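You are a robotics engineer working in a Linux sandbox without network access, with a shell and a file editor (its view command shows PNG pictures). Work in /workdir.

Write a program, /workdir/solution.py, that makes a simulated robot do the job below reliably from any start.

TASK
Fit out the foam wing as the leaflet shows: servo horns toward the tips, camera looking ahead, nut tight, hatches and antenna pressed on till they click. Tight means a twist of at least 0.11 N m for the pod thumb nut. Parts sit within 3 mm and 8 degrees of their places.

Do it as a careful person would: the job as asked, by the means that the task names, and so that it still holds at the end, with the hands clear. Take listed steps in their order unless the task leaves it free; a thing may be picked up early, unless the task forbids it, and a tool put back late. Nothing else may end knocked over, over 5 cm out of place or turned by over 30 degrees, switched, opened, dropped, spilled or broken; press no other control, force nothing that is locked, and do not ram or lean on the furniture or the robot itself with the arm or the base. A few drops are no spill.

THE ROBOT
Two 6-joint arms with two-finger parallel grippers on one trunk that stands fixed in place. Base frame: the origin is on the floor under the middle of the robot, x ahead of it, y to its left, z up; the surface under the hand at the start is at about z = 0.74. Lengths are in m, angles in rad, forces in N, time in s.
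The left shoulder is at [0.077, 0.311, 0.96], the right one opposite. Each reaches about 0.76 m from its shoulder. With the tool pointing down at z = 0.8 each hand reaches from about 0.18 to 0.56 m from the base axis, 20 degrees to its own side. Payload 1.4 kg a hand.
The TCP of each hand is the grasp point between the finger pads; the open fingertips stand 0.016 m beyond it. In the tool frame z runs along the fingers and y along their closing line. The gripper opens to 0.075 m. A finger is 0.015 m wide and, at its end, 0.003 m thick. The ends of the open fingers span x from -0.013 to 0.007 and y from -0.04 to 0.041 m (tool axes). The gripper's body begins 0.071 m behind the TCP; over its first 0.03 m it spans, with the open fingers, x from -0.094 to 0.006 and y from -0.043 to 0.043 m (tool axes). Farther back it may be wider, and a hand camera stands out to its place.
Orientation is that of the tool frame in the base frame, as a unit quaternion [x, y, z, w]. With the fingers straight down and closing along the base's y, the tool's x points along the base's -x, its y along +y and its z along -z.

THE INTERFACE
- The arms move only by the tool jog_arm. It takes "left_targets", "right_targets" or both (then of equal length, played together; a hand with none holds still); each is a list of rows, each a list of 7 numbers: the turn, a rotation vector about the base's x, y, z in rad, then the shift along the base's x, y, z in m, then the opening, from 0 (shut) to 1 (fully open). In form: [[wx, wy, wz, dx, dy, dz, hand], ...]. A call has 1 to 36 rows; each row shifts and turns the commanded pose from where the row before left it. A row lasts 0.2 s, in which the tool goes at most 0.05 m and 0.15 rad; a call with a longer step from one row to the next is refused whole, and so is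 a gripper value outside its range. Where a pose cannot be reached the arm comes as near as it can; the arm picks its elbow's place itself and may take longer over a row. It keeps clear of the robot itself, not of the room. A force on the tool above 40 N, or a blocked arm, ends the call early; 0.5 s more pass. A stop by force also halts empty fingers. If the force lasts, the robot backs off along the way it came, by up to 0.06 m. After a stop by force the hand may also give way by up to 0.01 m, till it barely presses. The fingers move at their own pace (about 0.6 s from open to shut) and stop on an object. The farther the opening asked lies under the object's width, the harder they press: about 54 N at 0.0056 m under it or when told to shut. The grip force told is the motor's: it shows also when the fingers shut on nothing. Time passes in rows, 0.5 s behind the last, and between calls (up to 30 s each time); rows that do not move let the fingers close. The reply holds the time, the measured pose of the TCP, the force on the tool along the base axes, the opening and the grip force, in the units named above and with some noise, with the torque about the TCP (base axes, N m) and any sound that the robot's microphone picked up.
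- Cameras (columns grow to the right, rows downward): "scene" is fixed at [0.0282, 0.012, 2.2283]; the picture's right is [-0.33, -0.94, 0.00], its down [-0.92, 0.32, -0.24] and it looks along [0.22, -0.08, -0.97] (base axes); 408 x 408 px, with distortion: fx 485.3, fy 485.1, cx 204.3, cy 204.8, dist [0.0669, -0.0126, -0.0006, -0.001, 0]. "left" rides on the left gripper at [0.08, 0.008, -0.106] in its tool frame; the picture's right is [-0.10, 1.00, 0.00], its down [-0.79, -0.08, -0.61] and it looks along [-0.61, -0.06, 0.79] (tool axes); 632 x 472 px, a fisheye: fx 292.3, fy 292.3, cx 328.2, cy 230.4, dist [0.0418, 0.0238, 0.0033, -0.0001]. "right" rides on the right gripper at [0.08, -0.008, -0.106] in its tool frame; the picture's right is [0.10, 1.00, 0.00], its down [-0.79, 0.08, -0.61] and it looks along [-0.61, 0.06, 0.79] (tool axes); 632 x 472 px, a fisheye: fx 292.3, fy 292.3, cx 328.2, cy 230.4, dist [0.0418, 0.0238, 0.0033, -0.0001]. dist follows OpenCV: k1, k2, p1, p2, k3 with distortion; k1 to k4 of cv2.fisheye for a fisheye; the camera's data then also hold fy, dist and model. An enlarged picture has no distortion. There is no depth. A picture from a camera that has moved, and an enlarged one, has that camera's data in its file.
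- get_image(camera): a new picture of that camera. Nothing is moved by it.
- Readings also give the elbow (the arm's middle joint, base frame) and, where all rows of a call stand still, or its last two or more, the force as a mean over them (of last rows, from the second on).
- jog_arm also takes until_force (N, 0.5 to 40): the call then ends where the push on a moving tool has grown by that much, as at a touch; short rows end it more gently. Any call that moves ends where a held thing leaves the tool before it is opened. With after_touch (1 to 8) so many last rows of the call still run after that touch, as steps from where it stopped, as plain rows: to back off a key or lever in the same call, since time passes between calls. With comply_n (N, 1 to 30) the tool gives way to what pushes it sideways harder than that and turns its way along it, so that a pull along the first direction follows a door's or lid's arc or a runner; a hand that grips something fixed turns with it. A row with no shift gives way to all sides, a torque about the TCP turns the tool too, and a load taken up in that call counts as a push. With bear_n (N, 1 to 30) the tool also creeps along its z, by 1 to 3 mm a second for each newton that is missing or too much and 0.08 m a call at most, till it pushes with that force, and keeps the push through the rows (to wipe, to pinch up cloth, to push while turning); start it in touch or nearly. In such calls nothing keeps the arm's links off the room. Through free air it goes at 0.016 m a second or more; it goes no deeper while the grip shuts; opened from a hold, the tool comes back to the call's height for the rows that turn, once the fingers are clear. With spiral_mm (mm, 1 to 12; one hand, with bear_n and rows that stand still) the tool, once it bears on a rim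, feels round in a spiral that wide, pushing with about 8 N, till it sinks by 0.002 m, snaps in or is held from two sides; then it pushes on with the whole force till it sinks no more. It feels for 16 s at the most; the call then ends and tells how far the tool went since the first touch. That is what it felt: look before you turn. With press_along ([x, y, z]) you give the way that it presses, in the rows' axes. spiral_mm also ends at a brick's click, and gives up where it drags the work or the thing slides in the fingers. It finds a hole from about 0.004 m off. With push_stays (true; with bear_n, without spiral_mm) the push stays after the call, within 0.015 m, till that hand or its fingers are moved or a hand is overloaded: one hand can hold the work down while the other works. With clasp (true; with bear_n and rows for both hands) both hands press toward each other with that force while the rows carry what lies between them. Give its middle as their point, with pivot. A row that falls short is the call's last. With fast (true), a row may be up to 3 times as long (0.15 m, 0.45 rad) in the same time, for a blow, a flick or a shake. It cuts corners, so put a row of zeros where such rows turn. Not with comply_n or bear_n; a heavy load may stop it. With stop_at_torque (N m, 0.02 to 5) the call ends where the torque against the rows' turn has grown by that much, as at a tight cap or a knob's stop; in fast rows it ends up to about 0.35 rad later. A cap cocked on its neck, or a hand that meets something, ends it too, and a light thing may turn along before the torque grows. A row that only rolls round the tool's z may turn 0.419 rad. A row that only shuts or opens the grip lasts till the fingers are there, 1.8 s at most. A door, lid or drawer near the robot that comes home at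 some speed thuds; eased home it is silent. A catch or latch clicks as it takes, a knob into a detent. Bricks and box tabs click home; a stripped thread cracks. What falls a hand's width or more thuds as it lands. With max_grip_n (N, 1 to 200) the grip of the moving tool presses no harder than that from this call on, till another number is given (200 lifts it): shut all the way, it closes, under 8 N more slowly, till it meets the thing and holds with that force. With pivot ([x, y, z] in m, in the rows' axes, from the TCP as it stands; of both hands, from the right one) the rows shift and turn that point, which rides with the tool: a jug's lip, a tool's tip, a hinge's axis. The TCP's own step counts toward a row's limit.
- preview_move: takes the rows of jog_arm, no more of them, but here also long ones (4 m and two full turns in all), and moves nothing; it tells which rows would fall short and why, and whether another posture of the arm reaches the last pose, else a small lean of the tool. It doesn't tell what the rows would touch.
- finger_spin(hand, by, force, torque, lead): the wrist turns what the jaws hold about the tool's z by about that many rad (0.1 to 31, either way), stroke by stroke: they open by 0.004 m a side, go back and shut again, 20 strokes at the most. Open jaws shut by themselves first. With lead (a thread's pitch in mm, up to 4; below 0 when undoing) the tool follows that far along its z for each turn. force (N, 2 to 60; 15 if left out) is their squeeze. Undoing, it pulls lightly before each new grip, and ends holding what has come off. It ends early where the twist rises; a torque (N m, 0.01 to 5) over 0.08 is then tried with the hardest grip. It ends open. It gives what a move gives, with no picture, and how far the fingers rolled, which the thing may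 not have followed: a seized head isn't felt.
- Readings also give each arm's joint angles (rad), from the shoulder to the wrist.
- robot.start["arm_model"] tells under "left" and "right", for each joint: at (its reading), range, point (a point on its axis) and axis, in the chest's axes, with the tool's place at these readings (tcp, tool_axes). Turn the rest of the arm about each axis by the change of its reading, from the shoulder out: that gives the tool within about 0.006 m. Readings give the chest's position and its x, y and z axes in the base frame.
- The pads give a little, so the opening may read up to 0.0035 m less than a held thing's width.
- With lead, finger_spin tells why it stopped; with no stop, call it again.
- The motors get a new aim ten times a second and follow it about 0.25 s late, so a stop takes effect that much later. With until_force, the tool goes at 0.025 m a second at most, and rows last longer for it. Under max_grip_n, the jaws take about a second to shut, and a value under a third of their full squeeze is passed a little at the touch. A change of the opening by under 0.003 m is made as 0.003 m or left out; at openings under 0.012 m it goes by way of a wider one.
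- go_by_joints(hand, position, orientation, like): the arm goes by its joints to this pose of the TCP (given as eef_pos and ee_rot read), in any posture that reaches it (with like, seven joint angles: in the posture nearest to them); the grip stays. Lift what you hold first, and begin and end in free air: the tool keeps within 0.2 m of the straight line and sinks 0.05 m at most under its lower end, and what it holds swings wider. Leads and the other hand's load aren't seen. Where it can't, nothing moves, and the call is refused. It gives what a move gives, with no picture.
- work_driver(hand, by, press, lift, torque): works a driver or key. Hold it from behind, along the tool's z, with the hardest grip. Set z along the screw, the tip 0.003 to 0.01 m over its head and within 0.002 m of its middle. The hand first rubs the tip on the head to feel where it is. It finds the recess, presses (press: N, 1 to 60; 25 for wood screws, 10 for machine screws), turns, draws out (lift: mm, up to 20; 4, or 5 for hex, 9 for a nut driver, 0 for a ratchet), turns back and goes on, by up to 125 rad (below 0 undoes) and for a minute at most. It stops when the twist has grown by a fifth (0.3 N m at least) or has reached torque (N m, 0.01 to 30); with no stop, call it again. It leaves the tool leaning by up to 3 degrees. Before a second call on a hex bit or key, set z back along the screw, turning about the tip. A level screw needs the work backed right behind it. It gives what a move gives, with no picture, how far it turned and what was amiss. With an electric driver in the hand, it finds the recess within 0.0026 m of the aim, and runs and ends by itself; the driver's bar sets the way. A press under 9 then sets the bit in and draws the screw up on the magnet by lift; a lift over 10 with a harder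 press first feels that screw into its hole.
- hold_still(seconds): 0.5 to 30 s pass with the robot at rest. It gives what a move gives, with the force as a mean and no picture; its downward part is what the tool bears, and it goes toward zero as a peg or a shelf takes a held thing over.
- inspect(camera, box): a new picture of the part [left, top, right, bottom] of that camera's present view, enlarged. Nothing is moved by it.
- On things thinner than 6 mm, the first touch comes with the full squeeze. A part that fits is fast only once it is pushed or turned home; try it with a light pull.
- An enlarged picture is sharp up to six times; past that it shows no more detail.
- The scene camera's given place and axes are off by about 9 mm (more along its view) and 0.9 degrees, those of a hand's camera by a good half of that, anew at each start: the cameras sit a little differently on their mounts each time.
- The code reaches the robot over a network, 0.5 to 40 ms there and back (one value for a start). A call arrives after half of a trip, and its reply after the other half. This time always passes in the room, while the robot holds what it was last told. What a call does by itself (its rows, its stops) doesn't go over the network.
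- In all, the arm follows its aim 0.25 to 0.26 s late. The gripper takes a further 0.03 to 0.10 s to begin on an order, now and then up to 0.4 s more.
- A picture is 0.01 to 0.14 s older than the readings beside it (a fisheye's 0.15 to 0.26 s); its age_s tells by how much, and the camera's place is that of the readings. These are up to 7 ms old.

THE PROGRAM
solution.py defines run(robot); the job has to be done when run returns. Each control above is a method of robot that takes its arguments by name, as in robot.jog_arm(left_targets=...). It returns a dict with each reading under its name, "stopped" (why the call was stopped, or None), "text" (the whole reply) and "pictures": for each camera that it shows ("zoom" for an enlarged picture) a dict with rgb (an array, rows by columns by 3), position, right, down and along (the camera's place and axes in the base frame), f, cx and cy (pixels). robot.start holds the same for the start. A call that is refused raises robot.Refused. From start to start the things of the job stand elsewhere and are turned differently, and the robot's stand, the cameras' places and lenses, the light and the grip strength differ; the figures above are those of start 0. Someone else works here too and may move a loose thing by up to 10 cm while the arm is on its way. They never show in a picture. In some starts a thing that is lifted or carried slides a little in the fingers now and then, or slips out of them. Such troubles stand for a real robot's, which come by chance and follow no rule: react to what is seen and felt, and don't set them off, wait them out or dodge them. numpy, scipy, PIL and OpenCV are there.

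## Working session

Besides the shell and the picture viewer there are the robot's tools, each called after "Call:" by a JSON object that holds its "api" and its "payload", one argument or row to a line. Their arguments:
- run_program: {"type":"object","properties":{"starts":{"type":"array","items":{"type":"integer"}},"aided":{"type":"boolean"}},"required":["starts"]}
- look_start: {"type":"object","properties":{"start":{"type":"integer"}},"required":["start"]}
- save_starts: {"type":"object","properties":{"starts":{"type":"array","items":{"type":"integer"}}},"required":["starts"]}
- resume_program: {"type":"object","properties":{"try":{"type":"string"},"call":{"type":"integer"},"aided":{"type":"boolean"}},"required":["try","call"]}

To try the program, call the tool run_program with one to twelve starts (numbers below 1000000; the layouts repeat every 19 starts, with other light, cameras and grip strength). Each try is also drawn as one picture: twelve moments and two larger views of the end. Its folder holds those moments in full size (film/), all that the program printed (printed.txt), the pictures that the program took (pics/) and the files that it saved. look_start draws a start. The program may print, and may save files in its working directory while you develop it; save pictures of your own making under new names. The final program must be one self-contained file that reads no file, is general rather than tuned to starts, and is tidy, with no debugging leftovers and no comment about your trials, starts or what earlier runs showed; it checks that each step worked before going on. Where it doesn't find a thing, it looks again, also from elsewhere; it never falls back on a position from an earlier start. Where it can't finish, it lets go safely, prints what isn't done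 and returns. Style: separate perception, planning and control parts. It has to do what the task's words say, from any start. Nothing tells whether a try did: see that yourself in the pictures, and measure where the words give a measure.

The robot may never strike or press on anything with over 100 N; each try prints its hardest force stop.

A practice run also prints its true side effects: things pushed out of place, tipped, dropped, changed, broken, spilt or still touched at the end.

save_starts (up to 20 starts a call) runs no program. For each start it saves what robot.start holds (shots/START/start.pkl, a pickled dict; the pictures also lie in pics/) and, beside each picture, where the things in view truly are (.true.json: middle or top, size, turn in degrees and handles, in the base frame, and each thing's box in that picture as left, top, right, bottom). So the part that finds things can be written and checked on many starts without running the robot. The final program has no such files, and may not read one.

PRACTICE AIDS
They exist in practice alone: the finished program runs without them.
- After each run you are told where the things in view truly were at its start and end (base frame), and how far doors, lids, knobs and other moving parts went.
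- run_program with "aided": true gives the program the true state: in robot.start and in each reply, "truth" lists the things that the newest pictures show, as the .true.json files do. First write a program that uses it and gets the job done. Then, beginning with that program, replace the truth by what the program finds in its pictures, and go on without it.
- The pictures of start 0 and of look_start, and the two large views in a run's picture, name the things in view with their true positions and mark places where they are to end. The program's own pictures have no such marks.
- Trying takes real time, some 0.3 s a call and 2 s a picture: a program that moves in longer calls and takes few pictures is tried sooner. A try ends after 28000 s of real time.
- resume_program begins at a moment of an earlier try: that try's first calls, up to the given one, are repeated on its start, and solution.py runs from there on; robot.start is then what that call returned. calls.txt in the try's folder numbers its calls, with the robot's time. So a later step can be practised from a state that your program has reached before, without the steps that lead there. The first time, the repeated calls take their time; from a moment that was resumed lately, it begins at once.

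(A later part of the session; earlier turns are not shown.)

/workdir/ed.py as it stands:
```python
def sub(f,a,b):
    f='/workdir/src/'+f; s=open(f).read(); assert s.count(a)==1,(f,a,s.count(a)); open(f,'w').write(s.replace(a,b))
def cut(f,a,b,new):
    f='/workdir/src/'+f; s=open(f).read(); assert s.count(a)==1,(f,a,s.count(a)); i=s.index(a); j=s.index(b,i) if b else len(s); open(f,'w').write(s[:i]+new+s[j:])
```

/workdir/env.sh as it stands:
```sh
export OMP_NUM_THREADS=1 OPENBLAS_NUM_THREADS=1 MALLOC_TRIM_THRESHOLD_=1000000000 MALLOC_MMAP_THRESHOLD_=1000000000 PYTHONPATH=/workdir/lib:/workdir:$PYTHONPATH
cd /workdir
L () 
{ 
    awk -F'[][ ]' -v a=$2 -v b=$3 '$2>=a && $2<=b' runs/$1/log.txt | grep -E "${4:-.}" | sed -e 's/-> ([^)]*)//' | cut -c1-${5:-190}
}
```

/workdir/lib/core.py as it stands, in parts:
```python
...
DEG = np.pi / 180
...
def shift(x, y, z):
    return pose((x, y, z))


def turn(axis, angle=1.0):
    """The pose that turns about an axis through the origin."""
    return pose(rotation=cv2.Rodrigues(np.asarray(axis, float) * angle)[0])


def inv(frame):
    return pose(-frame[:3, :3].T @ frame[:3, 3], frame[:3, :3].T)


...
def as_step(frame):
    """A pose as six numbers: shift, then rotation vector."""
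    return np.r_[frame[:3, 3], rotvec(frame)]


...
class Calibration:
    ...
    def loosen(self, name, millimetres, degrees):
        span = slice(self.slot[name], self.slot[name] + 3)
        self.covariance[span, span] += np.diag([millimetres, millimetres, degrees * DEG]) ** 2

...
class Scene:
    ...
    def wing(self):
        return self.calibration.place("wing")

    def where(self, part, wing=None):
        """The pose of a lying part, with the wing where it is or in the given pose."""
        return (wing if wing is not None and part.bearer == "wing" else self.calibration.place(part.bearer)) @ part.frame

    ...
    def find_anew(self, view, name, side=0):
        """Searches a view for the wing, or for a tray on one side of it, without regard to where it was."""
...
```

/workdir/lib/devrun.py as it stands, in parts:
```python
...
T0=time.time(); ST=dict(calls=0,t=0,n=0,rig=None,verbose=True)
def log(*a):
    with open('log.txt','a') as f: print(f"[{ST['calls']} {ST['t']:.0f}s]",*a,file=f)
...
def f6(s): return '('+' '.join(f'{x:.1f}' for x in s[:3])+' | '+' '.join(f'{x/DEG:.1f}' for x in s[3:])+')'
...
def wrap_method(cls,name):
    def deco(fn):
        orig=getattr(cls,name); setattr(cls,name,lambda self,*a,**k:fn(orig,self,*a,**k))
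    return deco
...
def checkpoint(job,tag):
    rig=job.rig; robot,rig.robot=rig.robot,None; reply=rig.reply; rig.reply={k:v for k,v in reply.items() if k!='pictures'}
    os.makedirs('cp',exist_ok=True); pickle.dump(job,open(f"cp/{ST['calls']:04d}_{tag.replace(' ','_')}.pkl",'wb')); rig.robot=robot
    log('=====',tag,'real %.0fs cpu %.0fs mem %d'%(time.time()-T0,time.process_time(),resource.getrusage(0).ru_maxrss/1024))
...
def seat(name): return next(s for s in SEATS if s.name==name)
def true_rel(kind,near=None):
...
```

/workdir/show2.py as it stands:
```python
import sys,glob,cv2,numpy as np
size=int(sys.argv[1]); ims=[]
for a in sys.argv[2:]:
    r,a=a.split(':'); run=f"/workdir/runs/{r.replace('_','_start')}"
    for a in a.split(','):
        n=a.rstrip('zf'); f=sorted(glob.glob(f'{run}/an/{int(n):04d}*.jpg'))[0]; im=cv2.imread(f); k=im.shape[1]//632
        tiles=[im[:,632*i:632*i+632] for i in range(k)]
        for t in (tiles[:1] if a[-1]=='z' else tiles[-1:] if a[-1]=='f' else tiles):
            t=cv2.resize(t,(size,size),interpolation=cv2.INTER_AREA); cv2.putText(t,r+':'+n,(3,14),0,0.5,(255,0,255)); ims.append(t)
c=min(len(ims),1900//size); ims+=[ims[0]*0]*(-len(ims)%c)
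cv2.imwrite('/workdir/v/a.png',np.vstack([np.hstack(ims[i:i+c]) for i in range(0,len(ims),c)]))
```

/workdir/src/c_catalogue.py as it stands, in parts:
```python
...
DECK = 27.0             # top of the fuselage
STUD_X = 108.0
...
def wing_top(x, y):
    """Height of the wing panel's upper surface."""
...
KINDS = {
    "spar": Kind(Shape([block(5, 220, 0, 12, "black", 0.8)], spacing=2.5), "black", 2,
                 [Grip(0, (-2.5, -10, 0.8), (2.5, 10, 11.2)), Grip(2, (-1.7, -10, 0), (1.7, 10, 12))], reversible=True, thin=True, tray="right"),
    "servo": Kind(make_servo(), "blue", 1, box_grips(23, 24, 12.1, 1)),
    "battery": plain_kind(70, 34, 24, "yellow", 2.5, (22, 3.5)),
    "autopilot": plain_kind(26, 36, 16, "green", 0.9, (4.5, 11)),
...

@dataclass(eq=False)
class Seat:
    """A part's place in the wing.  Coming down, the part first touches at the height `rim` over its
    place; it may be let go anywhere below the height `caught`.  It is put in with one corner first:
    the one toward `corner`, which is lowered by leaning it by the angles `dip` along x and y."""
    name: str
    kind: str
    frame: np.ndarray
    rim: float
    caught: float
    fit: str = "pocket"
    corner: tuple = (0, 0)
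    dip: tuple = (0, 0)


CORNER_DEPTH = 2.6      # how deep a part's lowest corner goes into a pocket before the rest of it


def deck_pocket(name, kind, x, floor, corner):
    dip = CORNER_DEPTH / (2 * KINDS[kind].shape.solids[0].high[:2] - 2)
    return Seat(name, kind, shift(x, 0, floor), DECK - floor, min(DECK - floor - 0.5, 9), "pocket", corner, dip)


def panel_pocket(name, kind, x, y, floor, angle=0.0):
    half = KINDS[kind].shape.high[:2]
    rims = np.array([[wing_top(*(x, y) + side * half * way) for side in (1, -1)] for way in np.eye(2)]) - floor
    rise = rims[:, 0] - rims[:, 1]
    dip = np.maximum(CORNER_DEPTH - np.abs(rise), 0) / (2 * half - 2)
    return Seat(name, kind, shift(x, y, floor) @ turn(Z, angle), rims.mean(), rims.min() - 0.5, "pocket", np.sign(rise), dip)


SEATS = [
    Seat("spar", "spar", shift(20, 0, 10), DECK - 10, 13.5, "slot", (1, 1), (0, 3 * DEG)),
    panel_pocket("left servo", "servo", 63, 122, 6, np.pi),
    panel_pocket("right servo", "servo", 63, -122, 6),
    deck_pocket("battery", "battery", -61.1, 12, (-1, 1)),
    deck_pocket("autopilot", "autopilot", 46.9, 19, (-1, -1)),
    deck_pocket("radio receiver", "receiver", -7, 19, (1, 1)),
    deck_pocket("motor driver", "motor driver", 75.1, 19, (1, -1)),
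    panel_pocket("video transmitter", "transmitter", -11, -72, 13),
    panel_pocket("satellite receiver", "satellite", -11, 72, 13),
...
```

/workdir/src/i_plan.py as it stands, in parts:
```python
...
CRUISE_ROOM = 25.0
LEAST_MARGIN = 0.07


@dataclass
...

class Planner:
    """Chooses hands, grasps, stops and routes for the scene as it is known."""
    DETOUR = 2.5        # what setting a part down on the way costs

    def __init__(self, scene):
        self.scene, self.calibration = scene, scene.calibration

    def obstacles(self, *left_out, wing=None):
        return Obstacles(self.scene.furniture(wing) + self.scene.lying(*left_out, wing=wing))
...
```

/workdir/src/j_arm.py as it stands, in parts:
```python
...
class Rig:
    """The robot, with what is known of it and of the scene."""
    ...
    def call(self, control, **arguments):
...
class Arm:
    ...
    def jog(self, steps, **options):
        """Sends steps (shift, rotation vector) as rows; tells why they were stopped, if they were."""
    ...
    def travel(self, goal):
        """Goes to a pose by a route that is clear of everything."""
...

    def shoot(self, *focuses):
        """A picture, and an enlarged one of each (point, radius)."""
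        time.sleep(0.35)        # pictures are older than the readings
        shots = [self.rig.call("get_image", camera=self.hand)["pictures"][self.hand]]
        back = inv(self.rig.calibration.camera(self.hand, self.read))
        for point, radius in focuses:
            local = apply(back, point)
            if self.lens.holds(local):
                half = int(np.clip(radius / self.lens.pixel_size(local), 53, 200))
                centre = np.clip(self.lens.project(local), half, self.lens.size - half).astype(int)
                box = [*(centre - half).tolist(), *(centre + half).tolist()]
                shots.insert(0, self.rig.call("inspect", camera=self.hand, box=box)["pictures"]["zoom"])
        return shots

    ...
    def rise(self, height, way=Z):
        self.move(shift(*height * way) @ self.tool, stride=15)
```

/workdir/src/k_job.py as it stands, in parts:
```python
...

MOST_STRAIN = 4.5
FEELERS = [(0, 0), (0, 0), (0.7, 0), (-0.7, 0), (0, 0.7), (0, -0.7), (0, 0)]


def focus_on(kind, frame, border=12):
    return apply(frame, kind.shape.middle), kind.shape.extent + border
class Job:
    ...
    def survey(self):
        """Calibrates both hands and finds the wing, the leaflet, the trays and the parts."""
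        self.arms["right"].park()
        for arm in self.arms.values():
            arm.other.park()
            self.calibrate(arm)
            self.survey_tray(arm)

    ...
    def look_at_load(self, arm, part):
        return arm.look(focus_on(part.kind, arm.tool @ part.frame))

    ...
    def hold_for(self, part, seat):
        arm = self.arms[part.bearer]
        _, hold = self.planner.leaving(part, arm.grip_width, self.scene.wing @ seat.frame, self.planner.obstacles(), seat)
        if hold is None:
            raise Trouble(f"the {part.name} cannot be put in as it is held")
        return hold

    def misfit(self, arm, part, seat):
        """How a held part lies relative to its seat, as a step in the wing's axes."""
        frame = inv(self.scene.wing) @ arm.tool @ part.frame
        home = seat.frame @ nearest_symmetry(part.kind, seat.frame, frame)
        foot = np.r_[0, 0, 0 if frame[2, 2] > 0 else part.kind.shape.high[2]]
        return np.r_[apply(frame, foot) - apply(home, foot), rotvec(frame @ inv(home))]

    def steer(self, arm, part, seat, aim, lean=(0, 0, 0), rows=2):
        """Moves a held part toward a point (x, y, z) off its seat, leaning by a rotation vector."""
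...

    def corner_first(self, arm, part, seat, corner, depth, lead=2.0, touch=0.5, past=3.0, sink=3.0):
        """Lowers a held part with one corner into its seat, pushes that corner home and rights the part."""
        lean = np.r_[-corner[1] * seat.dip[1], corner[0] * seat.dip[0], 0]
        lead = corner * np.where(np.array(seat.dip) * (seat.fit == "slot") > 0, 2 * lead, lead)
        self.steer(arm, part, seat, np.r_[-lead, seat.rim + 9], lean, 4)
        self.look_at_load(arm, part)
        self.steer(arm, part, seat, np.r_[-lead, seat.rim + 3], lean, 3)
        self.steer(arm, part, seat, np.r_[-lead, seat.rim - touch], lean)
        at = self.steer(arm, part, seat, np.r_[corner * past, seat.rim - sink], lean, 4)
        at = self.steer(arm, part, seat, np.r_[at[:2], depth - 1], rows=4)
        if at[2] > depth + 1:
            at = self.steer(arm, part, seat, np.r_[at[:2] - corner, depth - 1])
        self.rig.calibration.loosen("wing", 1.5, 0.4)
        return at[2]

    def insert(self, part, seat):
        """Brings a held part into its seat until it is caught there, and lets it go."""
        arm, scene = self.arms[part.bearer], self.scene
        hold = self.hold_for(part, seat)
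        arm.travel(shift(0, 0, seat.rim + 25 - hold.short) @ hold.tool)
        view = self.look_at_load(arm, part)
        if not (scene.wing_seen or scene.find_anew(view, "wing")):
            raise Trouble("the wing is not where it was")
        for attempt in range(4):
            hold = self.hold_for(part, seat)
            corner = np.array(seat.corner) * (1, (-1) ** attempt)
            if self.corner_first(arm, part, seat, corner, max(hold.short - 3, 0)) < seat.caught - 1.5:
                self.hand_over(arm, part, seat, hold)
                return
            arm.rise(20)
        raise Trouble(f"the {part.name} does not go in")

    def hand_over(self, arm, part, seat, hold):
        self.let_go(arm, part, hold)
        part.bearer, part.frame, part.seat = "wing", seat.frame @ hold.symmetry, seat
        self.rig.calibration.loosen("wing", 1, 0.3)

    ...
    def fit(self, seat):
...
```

```bash
cd /workdir; source env.sh; python3 - <<'EOF'
from ed import *
cut('src/c_catalogue.py','@dataclass(eq=False)\nclass Seat:',None,'''@dataclass(eq=False)
class Seat:
    """A part's place in the wing.  Coming down, the part first touches at the height `rim` over its
    place; it may be let go anywhere below the height `caught`.  `rise` tells how much higher a
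    pocket's rim is on its +x and its +y side than opposite."""
    name: str
    kind: str
    frame: np.ndarray
    rim: float
    caught: float
    fit: str
    rise: tuple = (0, 0)


def deck_pocket(name, kind, x, floor):
    return Seat(name, kind, shift(x, 0, floor), DECK - floor, min(DECK - floor - 0.5, 9), "pocket")


def panel_pocket(name, kind, x, y, floor, angle=0.0):
    half = KINDS[kind].shape.high[:2]
    rims = np.array([[wing_top(*(x, y) + side * half * way) for side in (1, -1)] for way in np.eye(2)]) - floor
    return Seat(name, kind, shift(x, y, floor) @ turn(Z, angle), rims.mean(), rims.min() - 0.5, "pocket", rims[:, 0] - rims[:, 1])


SEATS = [
    Seat("spar", "spar", shift(20, 0, 10), DECK - 10, 13.5, "slot"),
    panel_pocket("left servo", "servo", 63, 122, 6, np.pi),
    panel_pocket("right servo", "servo", 63, -122, 6),
    deck_pocket("battery", "battery", -61.1, 12),
    deck_pocket("autopilot", "autopilot", 46.9, 19),
    deck_pocket("radio receiver", "receiver", -7, 19),
    deck_pocket("motor driver", "motor driver", 75.1, 19),
    panel_pocket("video transmitter", "transmitter", -11, -72, 13),
    panel_pocket("satellite receiver", "satellite", -11, 72, 13),
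    Seat("motor pod", "pod", shift(STUD_X, 0, DECK), 10, 3, "stud"),
    Seat("thumb nut", "nut", shift(STUD_X, 0, DECK + 3.5), 6.5, 7, "thread"),
    Seat("tail hatch", "tail hatch", shift(59, 0, DECK), 9, 3.5, "click"),
    Seat("nose hatch", "nose hatch", shift(-47, 0, DECK), 11, 3.5, "click"),
    Seat("antenna", "antenna", shift(-11, -72, 27), 8, 5, "click"),
    deck_pocket("camera", "camera", -123.2, 19),
    Seat("right fin", "fin", shift(79.2, -202, 6), 15.8, 11, "slot"),
    Seat("left fin", "fin", shift(79.2, 202, 6), 15.8, 11, "slot"),
]
''')
sub('src/i_plan.py','class Planner:','''def way_in(seat, corner):
    """The (offset from the seat, lean) through which a part comes to the mouth of its seat.  Into a
    pocket it dips with one corner, which is then pushed into the pocket's corner; over a slot it is
    swept until one end drops in."""
    half = KINDS[seat.kind].shape.solids[0].high[:2]
    if seat.fit == "pocket":
        dip = np.minimum((CORNER_DEPTH / 2 - corner * np.array(seat.rise) / 2) / (half - 1), 15 * DEG)
        offsets = [(-2 * corner, 9), (-2 * corner, 4), (-2 * corner, 1.5), (2 * corner, 1)]
    elif seat.fit == "slot":
        along = np.array([seat.kind == "fin", seat.kind == "spar"])
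        dip, lead = 3 * DEG * along, -corner * np.where(along, 4, 2)
        offsets = [(lead, 9), (lead, 3), (lead, -0.5), (3 * corner, -3)]
    else:
        dip, offsets = (0, 0), [(np.zeros(2), height) for height in (9, 4, 1.5)]
    lean = np.r_[-corner[1] * dip[1], corner[0] * dip[0], 0]
    return [(np.r_[aside, seat.rim + height], lean) for aside, height in offsets]


class Planner:''')
sub('src/i_plan.py','LEAST_MARGIN = 0.07\n','LEAST_MARGIN = 0.07\nCORNER_DEPTH = 4.0      # how much deeper than its middle a part\'s lowest corner goes into a pocket\n')
cut('src/k_job.py','    def corner_first(','    def insert(','''    def lower_in(self, arm, part, seat, corner, depth):
        """Tries to lower a held part into its seat, down to a height over it; gives the height reached."""
        for number, (aim, lean) in enumerate(way_in(seat, corner)):
            at = self.steer(arm, part, seat, aim, lean, 4 if number in (0, 3) else 3)
            if number == 0:
                self.look_at_load(arm, part)
        aside = at[:2] + 0.5 * corner if seat.fit in ("pocket", "slot") else np.zeros(2)
        at = self.steer(arm, part, seat, np.r_[aside, max(seat.rim - 3, depth - 1)], rows=4)
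        at = self.steer(arm, part, seat, np.r_[at[:2], depth - 1], rows=3)
        if at[2] > depth + 1 and seat.fit in ("pocket", "slot"):
            at = self.steer(arm, part, seat, np.r_[at[:2] - corner, depth - 1])
        self.rig.calibration.loosen("wing", 1.5, 0.4)
        return at[2]

''')
sub('src/k_job.py','''            corner = np.array(seat.corner) * (1, (-1) ** attempt)
            if self.corner_first(''','''            corner = np.array([(1, 1), (-1, -1), (1, -1), (-1, 1)][attempt % 4])
            if self.lower_in(''')
sub('src/k_job.py','''MOST_STRAIN = 4.5
FEELERS = [(0, 0), (0, 0), (0.7, 0), (-0.7, 0), (0, 0.7), (0, -0.7), (0, 0)]


''','')
sub('src/j_arm.py','''    def shoot(self''','''    def bear(self, force, seconds=1.6, **options):
        """Presses straight down; tells whether something clicked."""
        self.jog([np.zeros(6)] * round(seconds / 0.2), bear_n=force, press_along=[0, 0, -1], **options)
        return "click" in self.rig.reply["text"]

    def shoot(self''')
EOF
python3 build.py
cat > solution.py <<'EOF'
import sys, os
sys.path[:0]=['/workdir/lib','/workdir']
os.environ['OMP_NUM_THREADS']=os.environ['OPENBLAS_NUM_THREADS']='1'
from devrun import *
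PLAN={0:[9,10],1:[11,12,14],13:[7,13],9:[16,15],16:[9,10]}
class Stop(Exception): pass
def insert(self,part,seat):
    arm,scene=self.arms[part.bearer],self.scene
    hold=self.hold_for(part,seat)
    arm.travel(shift(0,0,seat.rim+25-hold.short)@hold.tool)
    view=self.look_at_load(arm,part)
    if not scene.wing_seen: scene.find_anew(view,'wing')
    checkpoint(self,'over '+seat.name)
    for attempt in range(6):
        hold=self.hold_for(part,seat); corner=np.array([(1, 1), (-1, -1), (1, -1), (-1, 1)][attempt % 4]); w0=scene.wing
        z=self.lower_in(arm,part,seat,corner,max(hold.short-3,0) if seat.fit!='thread' else 4)
        self.look_at_load(arm,part)
        log('TRIAL',seat.name,'z %.1f -> %.1f want %.1f caught %.1f'%(z,self.misfit(arm,part,seat)[2],max(hold.short-3,0),seat.caught),'wing moved',f6(as_step(inv(w0)@scene.wing))[:10],true_rel(part.name,seat.frame[:3,3]))
        if seat.fit=='thread':
            checkpoint(self,'nut on stud')
            for k in range(3):
                self.rig.call('finger_spin',hand=arm.hand,by=6,lead=1,torque=0.14); log(self.rig.reply['text'][-600:].replace('\n',' | ') if k==0 else '')
                self.look_at_load(arm,part)
            raise Stop
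        if seat.fit=='click':
            for f in (8,20):
                c=arm.bear(f); self.look_at_load(arm,part)
                if c: break
            if c: break
        elif z<seat.caught-1.5 and attempt>=2: break
        if attempt<5: arm.rise(22)
    self.hand_over(arm,part,seat,hold)
Job.insert=insert
@wrap_method(Rig,'call')
def _(orig,rig,control,**k):
    if time.time()-T0>900: raise Stop
    return orig(rig,control,**k)
@guarded
def run(robot):
    job=Job(Rig(robot)); job.survey()
    try:
        for i in PLAN[int(os.getcwd().split('start')[1])]: job.fit(SEATS[i])
    except Stop: pass
    checkpoint(job,'end')
EOF
```

```text
Traceback (most recent call last):
  File "<stdin>", line 2, in <module>
  File "/workdir/ed.py", line 4, in cut
    f='/workdir/src/'+f; s=open(f).read(); assert s.count(a)==1,(f,a,s.count(a)); i=s.index(a); j=s.index(b,i) if b else len(s); open(f,'w').write(s[:i]+new+s[j:])
                           ~~~~^^^
FileNotFoundError: [Errno 2] No such file or directory: '/workdir/src/src/c_catalogue.py'
```

Call:
{"api": "run_program", "payload": {
  "starts": [0,1,13,9,16],
  "aided": true
}}

```text
start 0: the program ran to its end; ended at 112 s after 52 calls; force stops 0; side effects: wing pod is still touched; picture: runs/020_start0/film.png
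truly, at the start (base frame, m): foam wing middle [0.391, -0.112, 0.758], turned -89.0 degrees; carbon spar middle [0.407, -0.394, 0.75], turned -2.0 degrees; wing battery middle [0.314, 0.284, 0.756], turned -93.0 degrees; radio receiver middle [0.283, 0.213, 0.751], turned 99.0 degrees; autopilot module middle [0.394, 0.28, 0.752], turned -93.0 degrees; motor driver middle [0.335, 0.223, 0.751], turned -93.0 degrees; wing camera middle [0.449, 0.215, 0.757], turned -93.0 degrees; satellite receiver middle [0.391, 0.218, 0.752], turned -93.0 degrees; video transmitter middle [0.452, 0.277, 0.755], turned -93.0 degrees; servo middle [0.293, 0.171, 0.756], turned -93.0 degrees; servo middle [0.349, 0.168, 0.756], turned -93.0 degrees; wing fin middle [0.424, 0.167, 0.783], turned -93.0 degrees; wing fin middle [0.505, 0.162, 0.783], turned -93.0 degrees; motor pod middle [0.505, 0.244, 0.759], turned -93.0 degrees; nose hatch middle [0.335, -0.452, 0.753], turned -92.0 degrees; tail hatch middle [0.462, -0.457, 0.752], turned -92.0 degrees
truly, at the end (base frame, m): foam wing middle [0.391, -0.112, 0.758], turned -89.0 degrees; carbon spar middle [0.407, -0.394, 0.75], turned -2.0 degrees; wing battery middle [0.314, 0.284, 0.756], turned -93.0 degrees; radio receiver middle [0.283, 0.213, 0.751], turned 99.0 degrees; autopilot module middle [0.394, 0.28, 0.752], turned -93.0 degrees; motor driver middle [0.335, 0.223, 0.751], turned -93.0 degrees; wing camera middle [0.449, 0.215, 0.757], turned -93.0 degrees; satellite receiver middle [0.391, 0.218, 0.752], turned -93.0 degrees; video transmitter middle [0.452, 0.277, 0.755], turned -93.0 degrees; servo middle [0.293, 0.171, 0.756], turned -93.0 degrees; servo middle [0.349, 0.168, 0.756], turned -93.0 degrees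; wing fin middle [0.424, 0.167, 0.783], turned -93.0 degrees; wing fin middle [0.505, 0.162, 0.783], turned -93.0 degrees; motor pod middle [0.524, -0.099, 0.827], turned -89.0 degrees; nose hatch middle [0.335, -0.452, 0.753], turned -92.0 degrees; tail hatch middle [0.462, -0.457, 0.752], turned -92.0 degrees
CRASH  line 2430, in advance
    self.insert(part, carry.seat)
    ~~~~~~~~~~~^^^^^^^^^^^^^^^^^^
  File "solution.py", line 16, in insert
    z=self.lower_in(arm,part,seat,corner,max(hold.short-3,0) if seat.fit!='thread' else 4)
      ^^^^^^^^^^^^^
AttributeError: 'Job' object has no attribute 'lower_in'

start 1: the program ran to its end; ended at 34 s after 13 calls; force stops 0; side effects: none; picture: runs/020_start1/film.png
truly, at the start (base frame, m): foam wing middle [0.381, -0.07, 0.758], turned -89.0 degrees; carbon spar middle [0.389, -0.355, 0.75], turned -3.0 degrees; wing battery middle [0.304, 0.315, 0.756], turned -88.0 degrees; radio receiver middle [0.287, 0.255, 0.751], turned -88.0 degrees; autopilot module middle [0.384, 0.319, 0.752], turned -88.0 degrees; motor driver middle [0.331, 0.256, 0.751], turned -88.0 degrees; wing camera middle [0.431, 0.266, 0.757], turned -174.0 degrees; satellite receiver middle [0.387, 0.257, 0.752], turned -88.0 degrees; video transmitter middle [0.442, 0.321, 0.755], turned -88.0 degrees; servo middle [0.293, 0.201, 0.756], turned -88.0 degrees; servo middle [0.349, 0.203, 0.756], turned -88.0 degrees; wing fin middle [0.424, 0.208, 0.783], turned -88.0 degrees; wing fin middle [0.506, 0.212, 0.783], turned -88.0 degrees; motor pod middle [0.498, 0.293, 0.759], turned -88.0 degrees; nose hatch middle [0.38, -0.42, 0.753], turned 83.0 degrees; tail hatch middle [0.489, -0.462, 0.752], turned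 -18.0 degrees
truly, at the end (base frame, m): foam wing middle [0.381, -0.07, 0.758], turned -89.0 degrees; carbon spar middle [0.389, -0.355, 0.75], turned -3.0 degrees; wing battery middle [0.304, 0.315, 0.756], turned -88.0 degrees; radio receiver middle [0.287, 0.255, 0.751], turned -88.0 degrees; autopilot module middle [0.384, 0.319, 0.752], turned -88.0 degrees; motor driver middle [0.331, 0.256, 0.751], turned -88.0 degrees; wing camera middle [0.431, 0.266, 0.757], turned -174.0 degrees; satellite receiver middle [0.387, 0.257, 0.752], turned -88.0 degrees; video transmitter middle [0.442, 0.321, 0.755], turned -88.0 degrees; servo middle [0.293, 0.201, 0.756], turned -88.0 degrees; servo middle [0.349, 0.203, 0.756], turned -88.0 degrees; wing fin middle [0.424, 0.208, 0.783], turned -88.0 degrees; wing fin middle [0.506, 0.212, 0.783], turned -88.0 degrees; motor pod middle [0.498, 0.293, 0.759], turned -88.0 degrees; nose hatch middle [0.38, -0.42, 0.753], turned 83.0 degrees; tail hatch middle [0.489, -0.462, 0.752], turned -18.0 degrees
CRASH NWARD)
    ~~~~~~~~~~^^^^^^^^^^^^^^^^^^^^^^^^^^^^^^^^^^^^^^^^^^^^^^^^^^^^^^^^^^^^^^^^^^^^^^^^^^^^^^^^^
  File "/workdir/lib/core.py", line 2126, in travel
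    raise Trouble(f"the {self.hand} arm did not arrive: {stopped or 'it fell short'}")
core.Trouble: the right arm did not arrive: it fell short

start 13: the program ran to its end; ended at 60 s after 28 calls; force stops 0; side effects: wing video is still touched; picture: runs/020_start13/film.png
truly, at the start (base frame, m): foam wing middle [0.342, -0.071, 0.758], turned -92.0 degrees; carbon spar middle [0.37, -0.376, 0.75], turned -10.0 degrees; wing battery middle [0.259, 0.317, 0.756], turned -91.0 degrees; radio receiver middle [0.239, 0.257, 0.751], turned -91.0 degrees; autopilot module middle [0.339, 0.316, 0.752], turned -91.0 degrees; motor driver middle [0.283, 0.256, 0.751], turned -91.0 degrees; wing camera middle [0.396, 0.253, 0.757], turned -91.0 degrees; satellite receiver middle [0.339, 0.254, 0.752], turned -91.0 degrees; video transmitter middle [0.397, 0.315, 0.755], turned -91.0 degrees; servo middle [0.242, 0.203, 0.756], turned -91.0 degrees; servo middle [0.296, 0.192, 0.756], turned 67.0 degrees; wing fin middle [0.373, 0.203, 0.783], turned -91.0 degrees; wing fin middle [0.455, 0.202, 0.783], turned -91.0 degrees; motor pod middle [0.451, 0.284, 0.759], turned -91.0 degrees; nose hatch middle [0.29, -0.423, 0.753], turned -100.0 degrees; tail hatch middle [0.416, -0.446, 0.752], turned -100.0 degrees
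truly, at the end (base frame, m): foam wing middle [0.342, -0.071, 0.758], turned -92.0 degrees; carbon spar middle [0.37, -0.376, 0.75], turned -10.0 degrees; wing battery middle [0.259, 0.317, 0.756], turned -91.0 degrees; radio receiver middle [0.239, 0.257, 0.751], turned -91.0 degrees; autopilot module middle [0.339, 0.316, 0.752], turned -91.0 degrees; motor driver middle [0.283, 0.256, 0.751], turned -91.0 degrees; wing camera middle [0.396, 0.253, 0.757], turned -91.0 degrees; satellite receiver middle [0.339, 0.254, 0.752], turned -91.0 degrees; video transmitter middle [0.329, -0.136, 0.793], turned -92.0 degrees; servo middle [0.296, 0.192, 0.756], turned 67.0 degrees; wing fin middle [0.373, 0.203, 0.783], turned -91.0 degrees; wing fin middle [0.455, 0.202, 0.783], turned -91.0 degrees; motor pod middle [0.451, 0.284, 0.759], turned -91.0 degrees; nose hatch middle [0.29, -0.423, 0.753], turned -100.0 degrees; tail hatch middle [0.416, -0.446, 0.752], turned -100.0 degrees; pod thumb nut middle [0.327, -0.512, 0.75], turned 108.0 degrees
CRASH  line 2430, in advance
    self.insert(part, carry.seat)
    ~~~~~~~~~~~^^^^^^^^^^^^^^^^^^
  File "solution.py", line 16, in insert
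    z=self.lower_in(arm,part,seat,corner,max(hold.short-3,0) if seat.fit!='thread' else 4)
      ^^^^^^^^^^^^^
AttributeError: 'Job' object has no attribute 'lower_in'

start 9: the program ran to its end; ended at 56 s after 23 calls; force stops 0; side effects: none; picture: runs/020_start9/film.png
truly, at the start (base frame, m): foam wing middle [0.404, -0.122, 0.758], turned -89.0 degrees; carbon spar middle [0.383, -0.405, 0.75], turned 8.0 degrees; wing battery middle [0.306, 0.276, 0.756], turned -92.0 degrees; radio receiver middle [0.285, 0.217, 0.751], turned -92.0 degrees; autopilot module middle [0.386, 0.274, 0.752], turned -92.0 degrees; motor driver middle [0.329, 0.216, 0.751], turned -92.0 degrees; wing camera middle [0.442, 0.211, 0.757], turned -92.0 degrees; satellite receiver middle [0.385, 0.212, 0.752], turned -92.0 degrees; video transmitter middle [0.444, 0.273, 0.755], turned -92.0 degrees; servo middle [0.287, 0.163, 0.756], turned -92.0 degrees; servo middle [0.343, 0.161, 0.756], turned -92.0 degrees; wing fin middle [0.418, 0.161, 0.783], turned -92.0 degrees; wing fin middle [0.5, 0.159, 0.783], turned -92.0 degrees; motor pod middle [0.497, 0.241, 0.759], turned -92.0 degrees; nose hatch middle [0.322, -0.474, 0.753], turned -82.0 degrees; tail hatch middle [0.499, -0.48, 0.752], turned 175.0 degrees
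truly, at the end (base frame, m): foam wing middle [0.404, -0.122, 0.758], turned -89.0 degrees; carbon spar middle [0.383, -0.405, 0.75], turned 8.0 degrees; wing battery middle [0.306, 0.276, 0.756], turned -92.0 degrees; radio receiver middle [0.285, 0.217, 0.751], turned -92.0 degrees; autopilot module middle [0.386, 0.274, 0.752], turned -92.0 degrees; motor driver middle [0.329, 0.216, 0.751], turned -92.0 degrees; wing camera middle [0.442, 0.211, 0.757], turned -92.0 degrees; satellite receiver middle [0.385, 0.212, 0.752], turned -92.0 degrees; video transmitter middle [0.444, 0.273, 0.755], turned -92.0 degrees; servo middle [0.287, 0.163, 0.756], turned -92.0 degrees; servo middle [0.343, 0.161, 0.756], turned -92.0 degrees; wing fin middle [0.418, 0.161, 0.783], turned -92.0 degrees; wing fin middle [0.5, 0.159, 0.783], turned -92.0 degrees; motor pod middle [0.497, 0.241, 0.759], turned -92.0 degrees; nose hatch middle [0.322, -0.474, 0.753], turned -82.0 degrees; tail hatch middle [0.499, -0.48, 0.752], turned 175.0 degrees

start 16: the program ran to its end; ended at 158 s after 74 calls; force stops 0; side effects: wing pod is still touched; picture: runs/020_start16/film.png
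truly, at the start (base frame, m): foam wing middle [0.348, -0.11, 0.758], turned -89.0 degrees; carbon spar middle [0.384, -0.403, 0.75], turned -6.0 degrees; wing battery middle [0.26, 0.29, 0.756], turned -92.0 degrees; radio receiver middle [0.237, 0.231, 0.751], turned -92.0 degrees; autopilot module middle [0.326, 0.285, 0.752], turned 91.0 degrees; motor driver middle [0.281, 0.229, 0.751], turned -92.0 degrees; wing camera middle [0.395, 0.222, 0.757], turned -92.0 degrees; satellite receiver middle [0.337, 0.225, 0.752], turned -92.0 degrees; video transmitter middle [0.372, 0.275, 0.755], turned 147.0 degrees; servo middle [0.239, 0.177, 0.756], turned -92.0 degrees; servo middle [0.295, 0.175, 0.756], turned -92.0 degrees; wing fin middle [0.37, 0.173, 0.783], turned -92.0 degrees; wing fin middle [0.452, 0.17, 0.783], turned -92.0 degrees; motor pod middle [0.451, 0.252, 0.759], turned -92.0 degrees; nose hatch middle [0.308, -0.455, 0.753], turned -96.0 degrees; tail hatch middle [0.471, -0.47, 0.752], turned -173.0 degrees
truly, at the end (base frame, m): foam wing middle [0.348, -0.11, 0.758], turned -89.0 degrees; carbon spar middle [0.384, -0.403, 0.75], turned -6.0 degrees; wing battery middle [0.26, 0.29, 0.756], turned -92.0 degrees; radio receiver middle [0.237, 0.231, 0.751], turned -92.0 degrees; autopilot module middle [0.326, 0.285, 0.752], turned 91.0 degrees; motor driver middle [0.281, 0.229, 0.751], turned -92.0 degrees; wing camera middle [0.395, 0.222, 0.757], turned -92.0 degrees; satellite receiver middle [0.337, 0.225, 0.752], turned -92.0 degrees; video transmitter middle [0.372, 0.275, 0.755], turned 147.0 degrees; servo middle [0.239, 0.177, 0.756], turned -92.0 degrees; servo middle [0.295, 0.175, 0.756], turned -92.0 degrees; wing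 fin middle [0.37, 0.173, 0.783], turned -92.0 degrees; wing fin middle [0.452, 0.17, 0.783], turned -92.0 degrees; motor pod middle [0.477, -0.106, 0.825], turned -90.0 degrees; nose hatch middle [0.308, -0.455, 0.753], turned -96.0 degrees; tail hatch middle [0.471, -0.47, 0.752], turned -173.0 degrees
/workdir/lib/devrun.py:64: RuntimeWarning: invalid value encountered in arccos
  def tl(h): return '%s tilt %.0f head %.0f open %.0f short %.1f'%(h.hand,np.arccos(-h.tool[2,2])/DEG,heading(h.tool@inv(DOWNWARD))/DEG,h.opening,h.short)
CRASH  line 2430, in advance
    self.insert(part, carry.seat)
    ~~~~~~~~~~~^^^^^^^^^^^^^^^^^^
  File "solution.py", line 16, in insert
    z=self.lower_in(arm,part,seat,corner,max(hold.short-3,0) if seat.fit!='thread' else 4)
      ^^^^^^^^^^^^^
AttributeError: 'Job' object has no attribute 'lower_in'
```

```bash
cd /workdir; source env.sh; cat ed.py; python3 - <<'EOF'
from ed import *
cut('c_catalogue.py','@dataclass(eq=False)\nclass Seat:',None,'''@dataclass(eq=False)
class Seat:
    """A part's place in the wing.  Coming down, the part first touches at the height `rim` over its
    place; it may be let go anywhere below the height `caught`.  `rise` tells how much higher a
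    pocket's rim is on its +x and its +y side than opposite."""
    name: str
    kind: str
    frame: np.ndarray
    rim: float
    caught: float
    fit: str
    rise: tuple = (0, 0)


def deck_pocket(name, kind, x, floor):
    return Seat(name, kind, shift(x, 0, floor), DECK - floor, min(DECK - floor - 0.5, 9), "pocket")


def panel_pocket(name, kind, x, y, floor, angle=0.0):
    half = KINDS[kind].shape.high[:2]
    rims = np.array([[wing_top(*(x, y) + side * half * way) for side in (1, -1)] for way in np.eye(2)]) - floor
    return Seat(name, kind, shift(x, y, floor) @ turn(Z, angle), rims.mean(), rims.min() - 0.5, "pocket", rims[:, 0] - rims[:, 1])


SEATS = [
    Seat("spar", "spar", shift(20, 0, 10), DECK - 10, 13.5, "slot"),
    panel_pocket("left servo", "servo", 63, 122, 6, np.pi),
    panel_pocket("right servo", "servo", 63, -122, 6),
    deck_pocket("battery", "battery", -61.1, 12),
    deck_pocket("autopilot", "autopilot", 46.9, 19),
    deck_pocket("radio receiver", "receiver", -7, 19),
    deck_pocket("motor driver", "motor driver", 75.1, 19),
    panel_pocket("video transmitter", "transmitter", -11, -72, 13),
    panel_pocket("satellite receiver", "satellite", -11, 72, 13),
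    Seat("motor pod", "pod", shift(STUD_X, 0, DECK), 10, 3, "stud"),
    Seat("thumb nut", "nut", shift(STUD_X, 0, DECK + 3.5), 6.5, 7, "thread"),
    Seat("tail hatch", "tail hatch", shift(59, 0, DECK), 9, 3.5, "click"),
    Seat("nose hatch", "nose hatch", shift(-47, 0, DECK), 11, 3.5, "click"),
    Seat("antenna", "antenna", shift(-11, -72, 27), 8, 5, "click"),
    deck_pocket("camera", "camera", -123.2, 19),
    Seat("right fin", "fin", shift(79.2, -202, 6), 15.8, 11, "slot"),
    Seat("left fin", "fin", shift(79.2, 202, 6), 15.8, 11, "slot"),
]
''')
sub('i_plan.py','class Planner:','''def way_in(seat, corner):
    """The (offset from the seat, lean) through which a part comes to the mouth of its seat.  Into a
    pocket it dips with one corner, which is then pushed into the pocket's corner; over a slot it is
    swept until one end drops in."""
    half = KINDS[seat.kind].shape.solids[0].high[:2]
    if seat.fit == "pocket":
        dip = np.minimum((CORNER_DEPTH / 2 - corner * np.array(seat.rise) / 2) / (half - 1), 15 * DEG)
        offsets = [(-2 * corner, 9), (-2 * corner, 4), (-2 * corner, 1.5), (2 * corner, 1)]
    elif seat.fit == "slot":
        along = np.array([seat.kind == "fin", seat.kind == "spar"])
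        dip, lead = 3 * DEG * along, -corner * np.where(along, 4, 2)
        offsets = [(lead, 9), (lead, 3), (lead, -0.5), (3 * corner, -3)]
    else:
        dip, offsets = (0, 0), [(np.zeros(2), height) for height in (9, 4, 1.5)]
    lean = np.r_[-corner[1] * dip[1], corner[0] * dip[0], 0]
    return [(np.r_[aside, seat.rim + height], lean) for aside, height in offsets]


class Planner:''')
sub('i_plan.py','LEAST_MARGIN = 0.07\n','LEAST_MARGIN = 0.07\nCORNER_DEPTH = 4.0      # how much deeper than its middle a part\'s lowest corner goes into a pocket\n')
cut('k_job.py','    def corner_first(','    def insert(','''    def lower_in(self, arm, part, seat, corner, depth):
        """Tries to lower a held part into its seat, down to a height over it; gives the height reached."""
        for number, (aim, lean) in enumerate(way_in(seat, corner)):
            at = self.steer(arm, part, seat, aim, lean, 4 if number in (0, 3) else 3)
            if number == 0:
                self.look_at_load(arm, part)
        aside = at[:2] + 0.5 * corner if seat.fit in ("pocket", "slot") else np.zeros(2)
        at = self.steer(arm, part, seat, np.r_[aside, max(seat.rim - 3, depth - 1)], rows=4)
        at = self.steer(arm, part, seat, np.r_[at[:2], depth - 1], rows=3)
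        if at[2] > depth + 1 and seat.fit in ("pocket", "slot"):
            at = self.steer(arm, part, seat, np.r_[at[:2] - corner, depth - 1])
        self.rig.calibration.loosen("wing", 1.5, 0.4)
        return at[2]

''')
sub('k_job.py','''            corner = np.array(seat.corner) * (1, (-1) ** attempt)
            if self.corner_first(''','''            corner = np.array([(1, 1), (-1, -1), (1, -1), (-1, 1)][attempt % 4])
            if self.lower_in(''')
sub('k_job.py','''MOST_STRAIN = 4.5
FEELERS = [(0, 0), (0, 0), (0.7, 0), (-0.7, 0), (0, 0.7), (0, -0.7), (0, 0)]


''','')
sub('j_arm.py','''    def shoot(self''','''    def bear(self, force, seconds=1.6, **options):
        """Presses straight down; tells whether something clicked."""
        self.jog([np.zeros(6)] * round(seconds / 0.2), bear_n=force, press_along=[0, 0, -1], **options)
        return "click" in self.rig.reply["text"]

    def shoot(self''')
EOF
python3 build.py; sed -i 's/np.arccos(-h.tool\[2,2\])/np.arccos(min(-h.tool[2,2],1))/' lib/devrun.py
grep -v "^ \|^Trace" runs/020_start1/log.txt | cut -c1-330 | tail -8; echo; grep -E "NOTE|plan |search" runs/020_start9/log.txt | cut -c1-200 | uniq -f3 | head; for s in 0 16; do echo; grep -E "NOTE|plan |locate|NO WING" runs/020_start$s/log.txt | cut -c1-170 | head -16; done
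```

```text
def sub(f,a,b):
    f='/workdir/src/'+f; s=open(f).read(); assert s.count(a)==1,(f,a,s.count(a)); open(f,'w').write(s.replace(a,b))
def cut(f,a,b,new):
    f='/workdir/src/'+f; s=open(f).read(); assert s.count(a)==1,(f,a,s.count(a)); i=s.index(a); j=s.index(b,i) if b else len(s); open(f,'w').write(s[:i]+new+s[j:])
[8 13s] search 15s servo:0.60 servo:0.65 batte:0.81 autop:0.74 recei:0.85 motor:0.72 trans:0.68 satel:0.75 pod:0.88 camer:0.67 fin:0.66 fin:0.66
[9 25s] L 7r (-67.2 254.3 23.8) -> (262.9 505.1 962.5) F (-1.1 -1.3 -0.1) w75.1   
[10 28s] R 11r (24.8 443.8 -1.0) -> (289.2 -60.4 959.8) F (-0.8 -1.5 -1.1) w75.1   
[12 28s] look R NO WING (-9.7 15.5 -19.7 | 0.9 0.9 -0.6)
[13 34s] R 3r (9.3 100.2 22.7) -> (294.2 28.1 957.9) F (-1.9 -1.9 -1.5) w75.1   right hand out of reach, approached as far as the arm can: row 3 (row 3: joint 4 at its end (1 is at the shoulder); short by 0.03 m and 0.087 rad)
[13 34s] Traceback (most recent call last):
core.Trouble: the right arm did not arrive: it fell short


[8 12s] search 16s servo:0.69 servo:0.67 batte:0.83 autop:0.77 recei:0.84 motor:0.73 trans:0.69 satel:0.71 pod:0.90 camer:0.59 fin:0.70 fin:0.71
[16 32s] search 5s spar:0.81 nut:0.59 tail :0.72 nose :0.77 anten:0.62*
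[16 32s] plan 2.0s left fin left fin 0.4 left tilt 0 head -1 open 13 short 0.0 > left tilt 0 head 1 open 12 short 0.0 tip (-15.3 0.0 20.8) w 4.0
[20 44s] plan 6.4s left fin table inf
[20 44s] plan 1.3s left fin left fin 0.4 left tilt 0 head -1 open 13 short 0.0 > left tilt 0 head 1 open 12 short 0.0 tip (-9.0 0.0 20.8) w 4.0
[23 55s] plan 3.4s left fin table inf
[23 55s] plan 4.5s left fin table inf
[23 55s] NOTE left fin: there is no way to bring the fin to its place
[23 55s] plan 4.6s left fin table inf
[23 55s] plan 7.0s left fin table inf

[4 5s] look L NO WING (0.0 0.0 0.0 | 0.0 0.0 0.0)
[16 34s] look R NO WING (-0.0 0.3 -0.3 | -0.2 0.2 0.0)
[16 34s] plan 3.2s motor pod table 3.1 left tilt 15 head -3 open 31 short 0.0 > left tilt 15 head 45 open 26 short 0.0 tip (30.5 0.0 13.6) w 21.8
[20 47s] locate 9.8s pod True 0.75 (-0.5 -0.1 0.5 | 0.0 0.0 -0.0) up 1.00 oriented True
[36 74s] plan 0.0s motor pod motor pod 0.3 right tilt 15 head 45 open 31 short 0.0 > right tilt 15 head 1 open 26 short 0.0 tip (30.5 0.0 13.6) w 21.8
[40 80s] locate 5.4s pod False 0.77 (0.0 0.0 0.0 | 0.0 0.0 0.0) up 1.00 oriented True
[40 80s] plan 0.0s motor pod motor pod 0.3 right tilt 15 head 65 open 31 short 0.0 > right tilt 15 head 1 open 26 short 0.0 tip (30.5 0.0 13.6) w 21.8
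[43 95s] locate 9.2s pod True 0.63 (1.6 0.5 0.7 | -0.0 -0.0 0.0) up 1.00 oriented True

[4 4s] look L NO WING (0.0 0.0 0.0 | 0.0 0.0 0.0)
[20 43s] plan 6.1s motor pod table 3.0 left tilt nan head -1 open 31 short 0.0 > left tilt 0 head 68 open 26 short 0.0 tip (29.8 0.0 13.8) w 21.8
[24 57s] locate 9.7s pod True 0.72 (-0.3 0.0 0.3 | -0.0 0.0 -0.3) up 1.00 oriented True
[39 83s] plan 0.0s motor pod motor pod 0.3 right tilt 15 head 68 open 31 short 0.0 > right tilt 15 head 2 open 26 short 0.0 tip (30.5 0.0 13.6) w 21.8
[43 90s] locate 7.0s pod False 0.74 (0.0 0.0 0.0 | 0.0 0.0 0.0) up 1.00 oriented True
[43 90s] plan 3.0s motor pod table 4.3 left tilt 30 head -87 open 31 short 0.0 > left tilt 30 head -113 open 26 short 0.0 tip (34.4 0.0 8.4) w 21.8
[47 110s] locate 6.3s pod True 0.67 (-0.7 -0.3 1.9 | 0.0 0.0 -0.1) up 1.00 oriented True
[62 134s] plan 0.0s motor pod motor pod 0.3 right tilt 15 head 68 open 31 short 0.0 > right tilt 15 head 2 open 26 short 0.0 tip (30.5 0.0 13.6) w 21.8
[66 142s] locate 6.0s pod True 0.65 (2.3 -0.8 -0.0 | -0.0 -0.0 2.1) up 1.00 oriented True
```

```bash
cd /workdir; source env.sh; L 020_start9 16 23 . 200 | head -14; L 020_start0 24 43 . 200 | grep -v "^.* [LR] [0-9]*r" | head; python3 show2.py 420 020_1:12f 020_9:20z,23z 020_0:20z,40z,43z 020_16:43z,47z
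```

```text
[16 32s] look R wing (-2.3 3.5 1.2 | 0.6 0.1 -0.3)
[16 32s] search 5s spar:0.81 nut:0.59 tail :0.72 nose :0.77 anten:0.62*
[16 32s] ===== left fin real 78s cpu 24s mem 231
[16 32s] plan 2.0s left fin left fin 0.4 left tilt 0 head -1 open 13 short 0.0 > left tilt 0 head 1 open 12 short 0.0 tip (-15.3 0.0 20.8) w 4.0
[17 41s] R 4r (-116.4 -66.6 31.9)  F (0.7 0.4 -0.5) w75.0   
[18 44s] L 10r (124.5 -347.3 -125.1)  F (0.8 0.3 -0.4) w13.4   
[20 44s] look L wing (1.2 0.9 -0.0 | 0.0 0.1 -0.1)
[20 44s] locate 2.0s fin True 0.70 (29.1 -0.9 1.3 | 0.0 0.0 177.5) up 1.00 oriented True
[20 44s] plan 6.4s left fin table inf
[20 44s] plan 1.3s left fin left fin 0.4 left tilt 0 head -1 open 13 short 0.0 > left tilt 0 head 1 open 12 short 0.0 tip (-9.0 0.0 20.8) w 4.0
[21 55s] L 3r (85.2 -0.4 -2.3)  F (-0.2 0.2 -0.9) w13.4   
[23 55s] look L wing (-0.4 -0.0 -0.5 | -0.3 0.0 -0.2)
[23 55s] locate 1.9s fin True 0.69 (30.8 -1.0 1.2 | 0.0 0.0 177.8) up 1.00 oriented True
[23 55s] plan 3.4s left fin table inf
[29 64s] look L wing (0.7 -0.6 -1.7 | 0.3 0.2 0.1) load 0.77 (0.2 0.0 -0.4 | -0.0 -0.2 -0.2)  
[36 74s] plan 0.0s motor pod motor pod 0.3 right tilt 15 head 45 open 31 short 0.0 > right tilt 15 head 1 open 26 short 0.0 tip (30.5 0.0 13.6) w 21.8
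[40 80s] look R wing (-0.7 -5.0 -4.8 | -1.9 1.3 0.1)
[40 80s] locate 5.4s pod False 0.77 (0.0 0.0 0.0 | 0.0 0.0 0.0) up 1.00 oriented True
[40 80s] search 7s pod:0.42
[40 80s] plan 0.0s motor pod motor pod 0.3 right tilt 15 head 65 open 31 short 0.0 > right tilt 15 head 1 open 26 short 0.0 tip (30.5 0.0 13.6) w 21.8
[43 95s] look R wing (-0.4 -1.0 -1.6 | -0.2 -0.3 -0.2)
[43 95s] locate 9.2s pod True 0.63 (1.6 0.5 0.7 | -0.0 -0.0 0.0) up 1.00 oriented True
```

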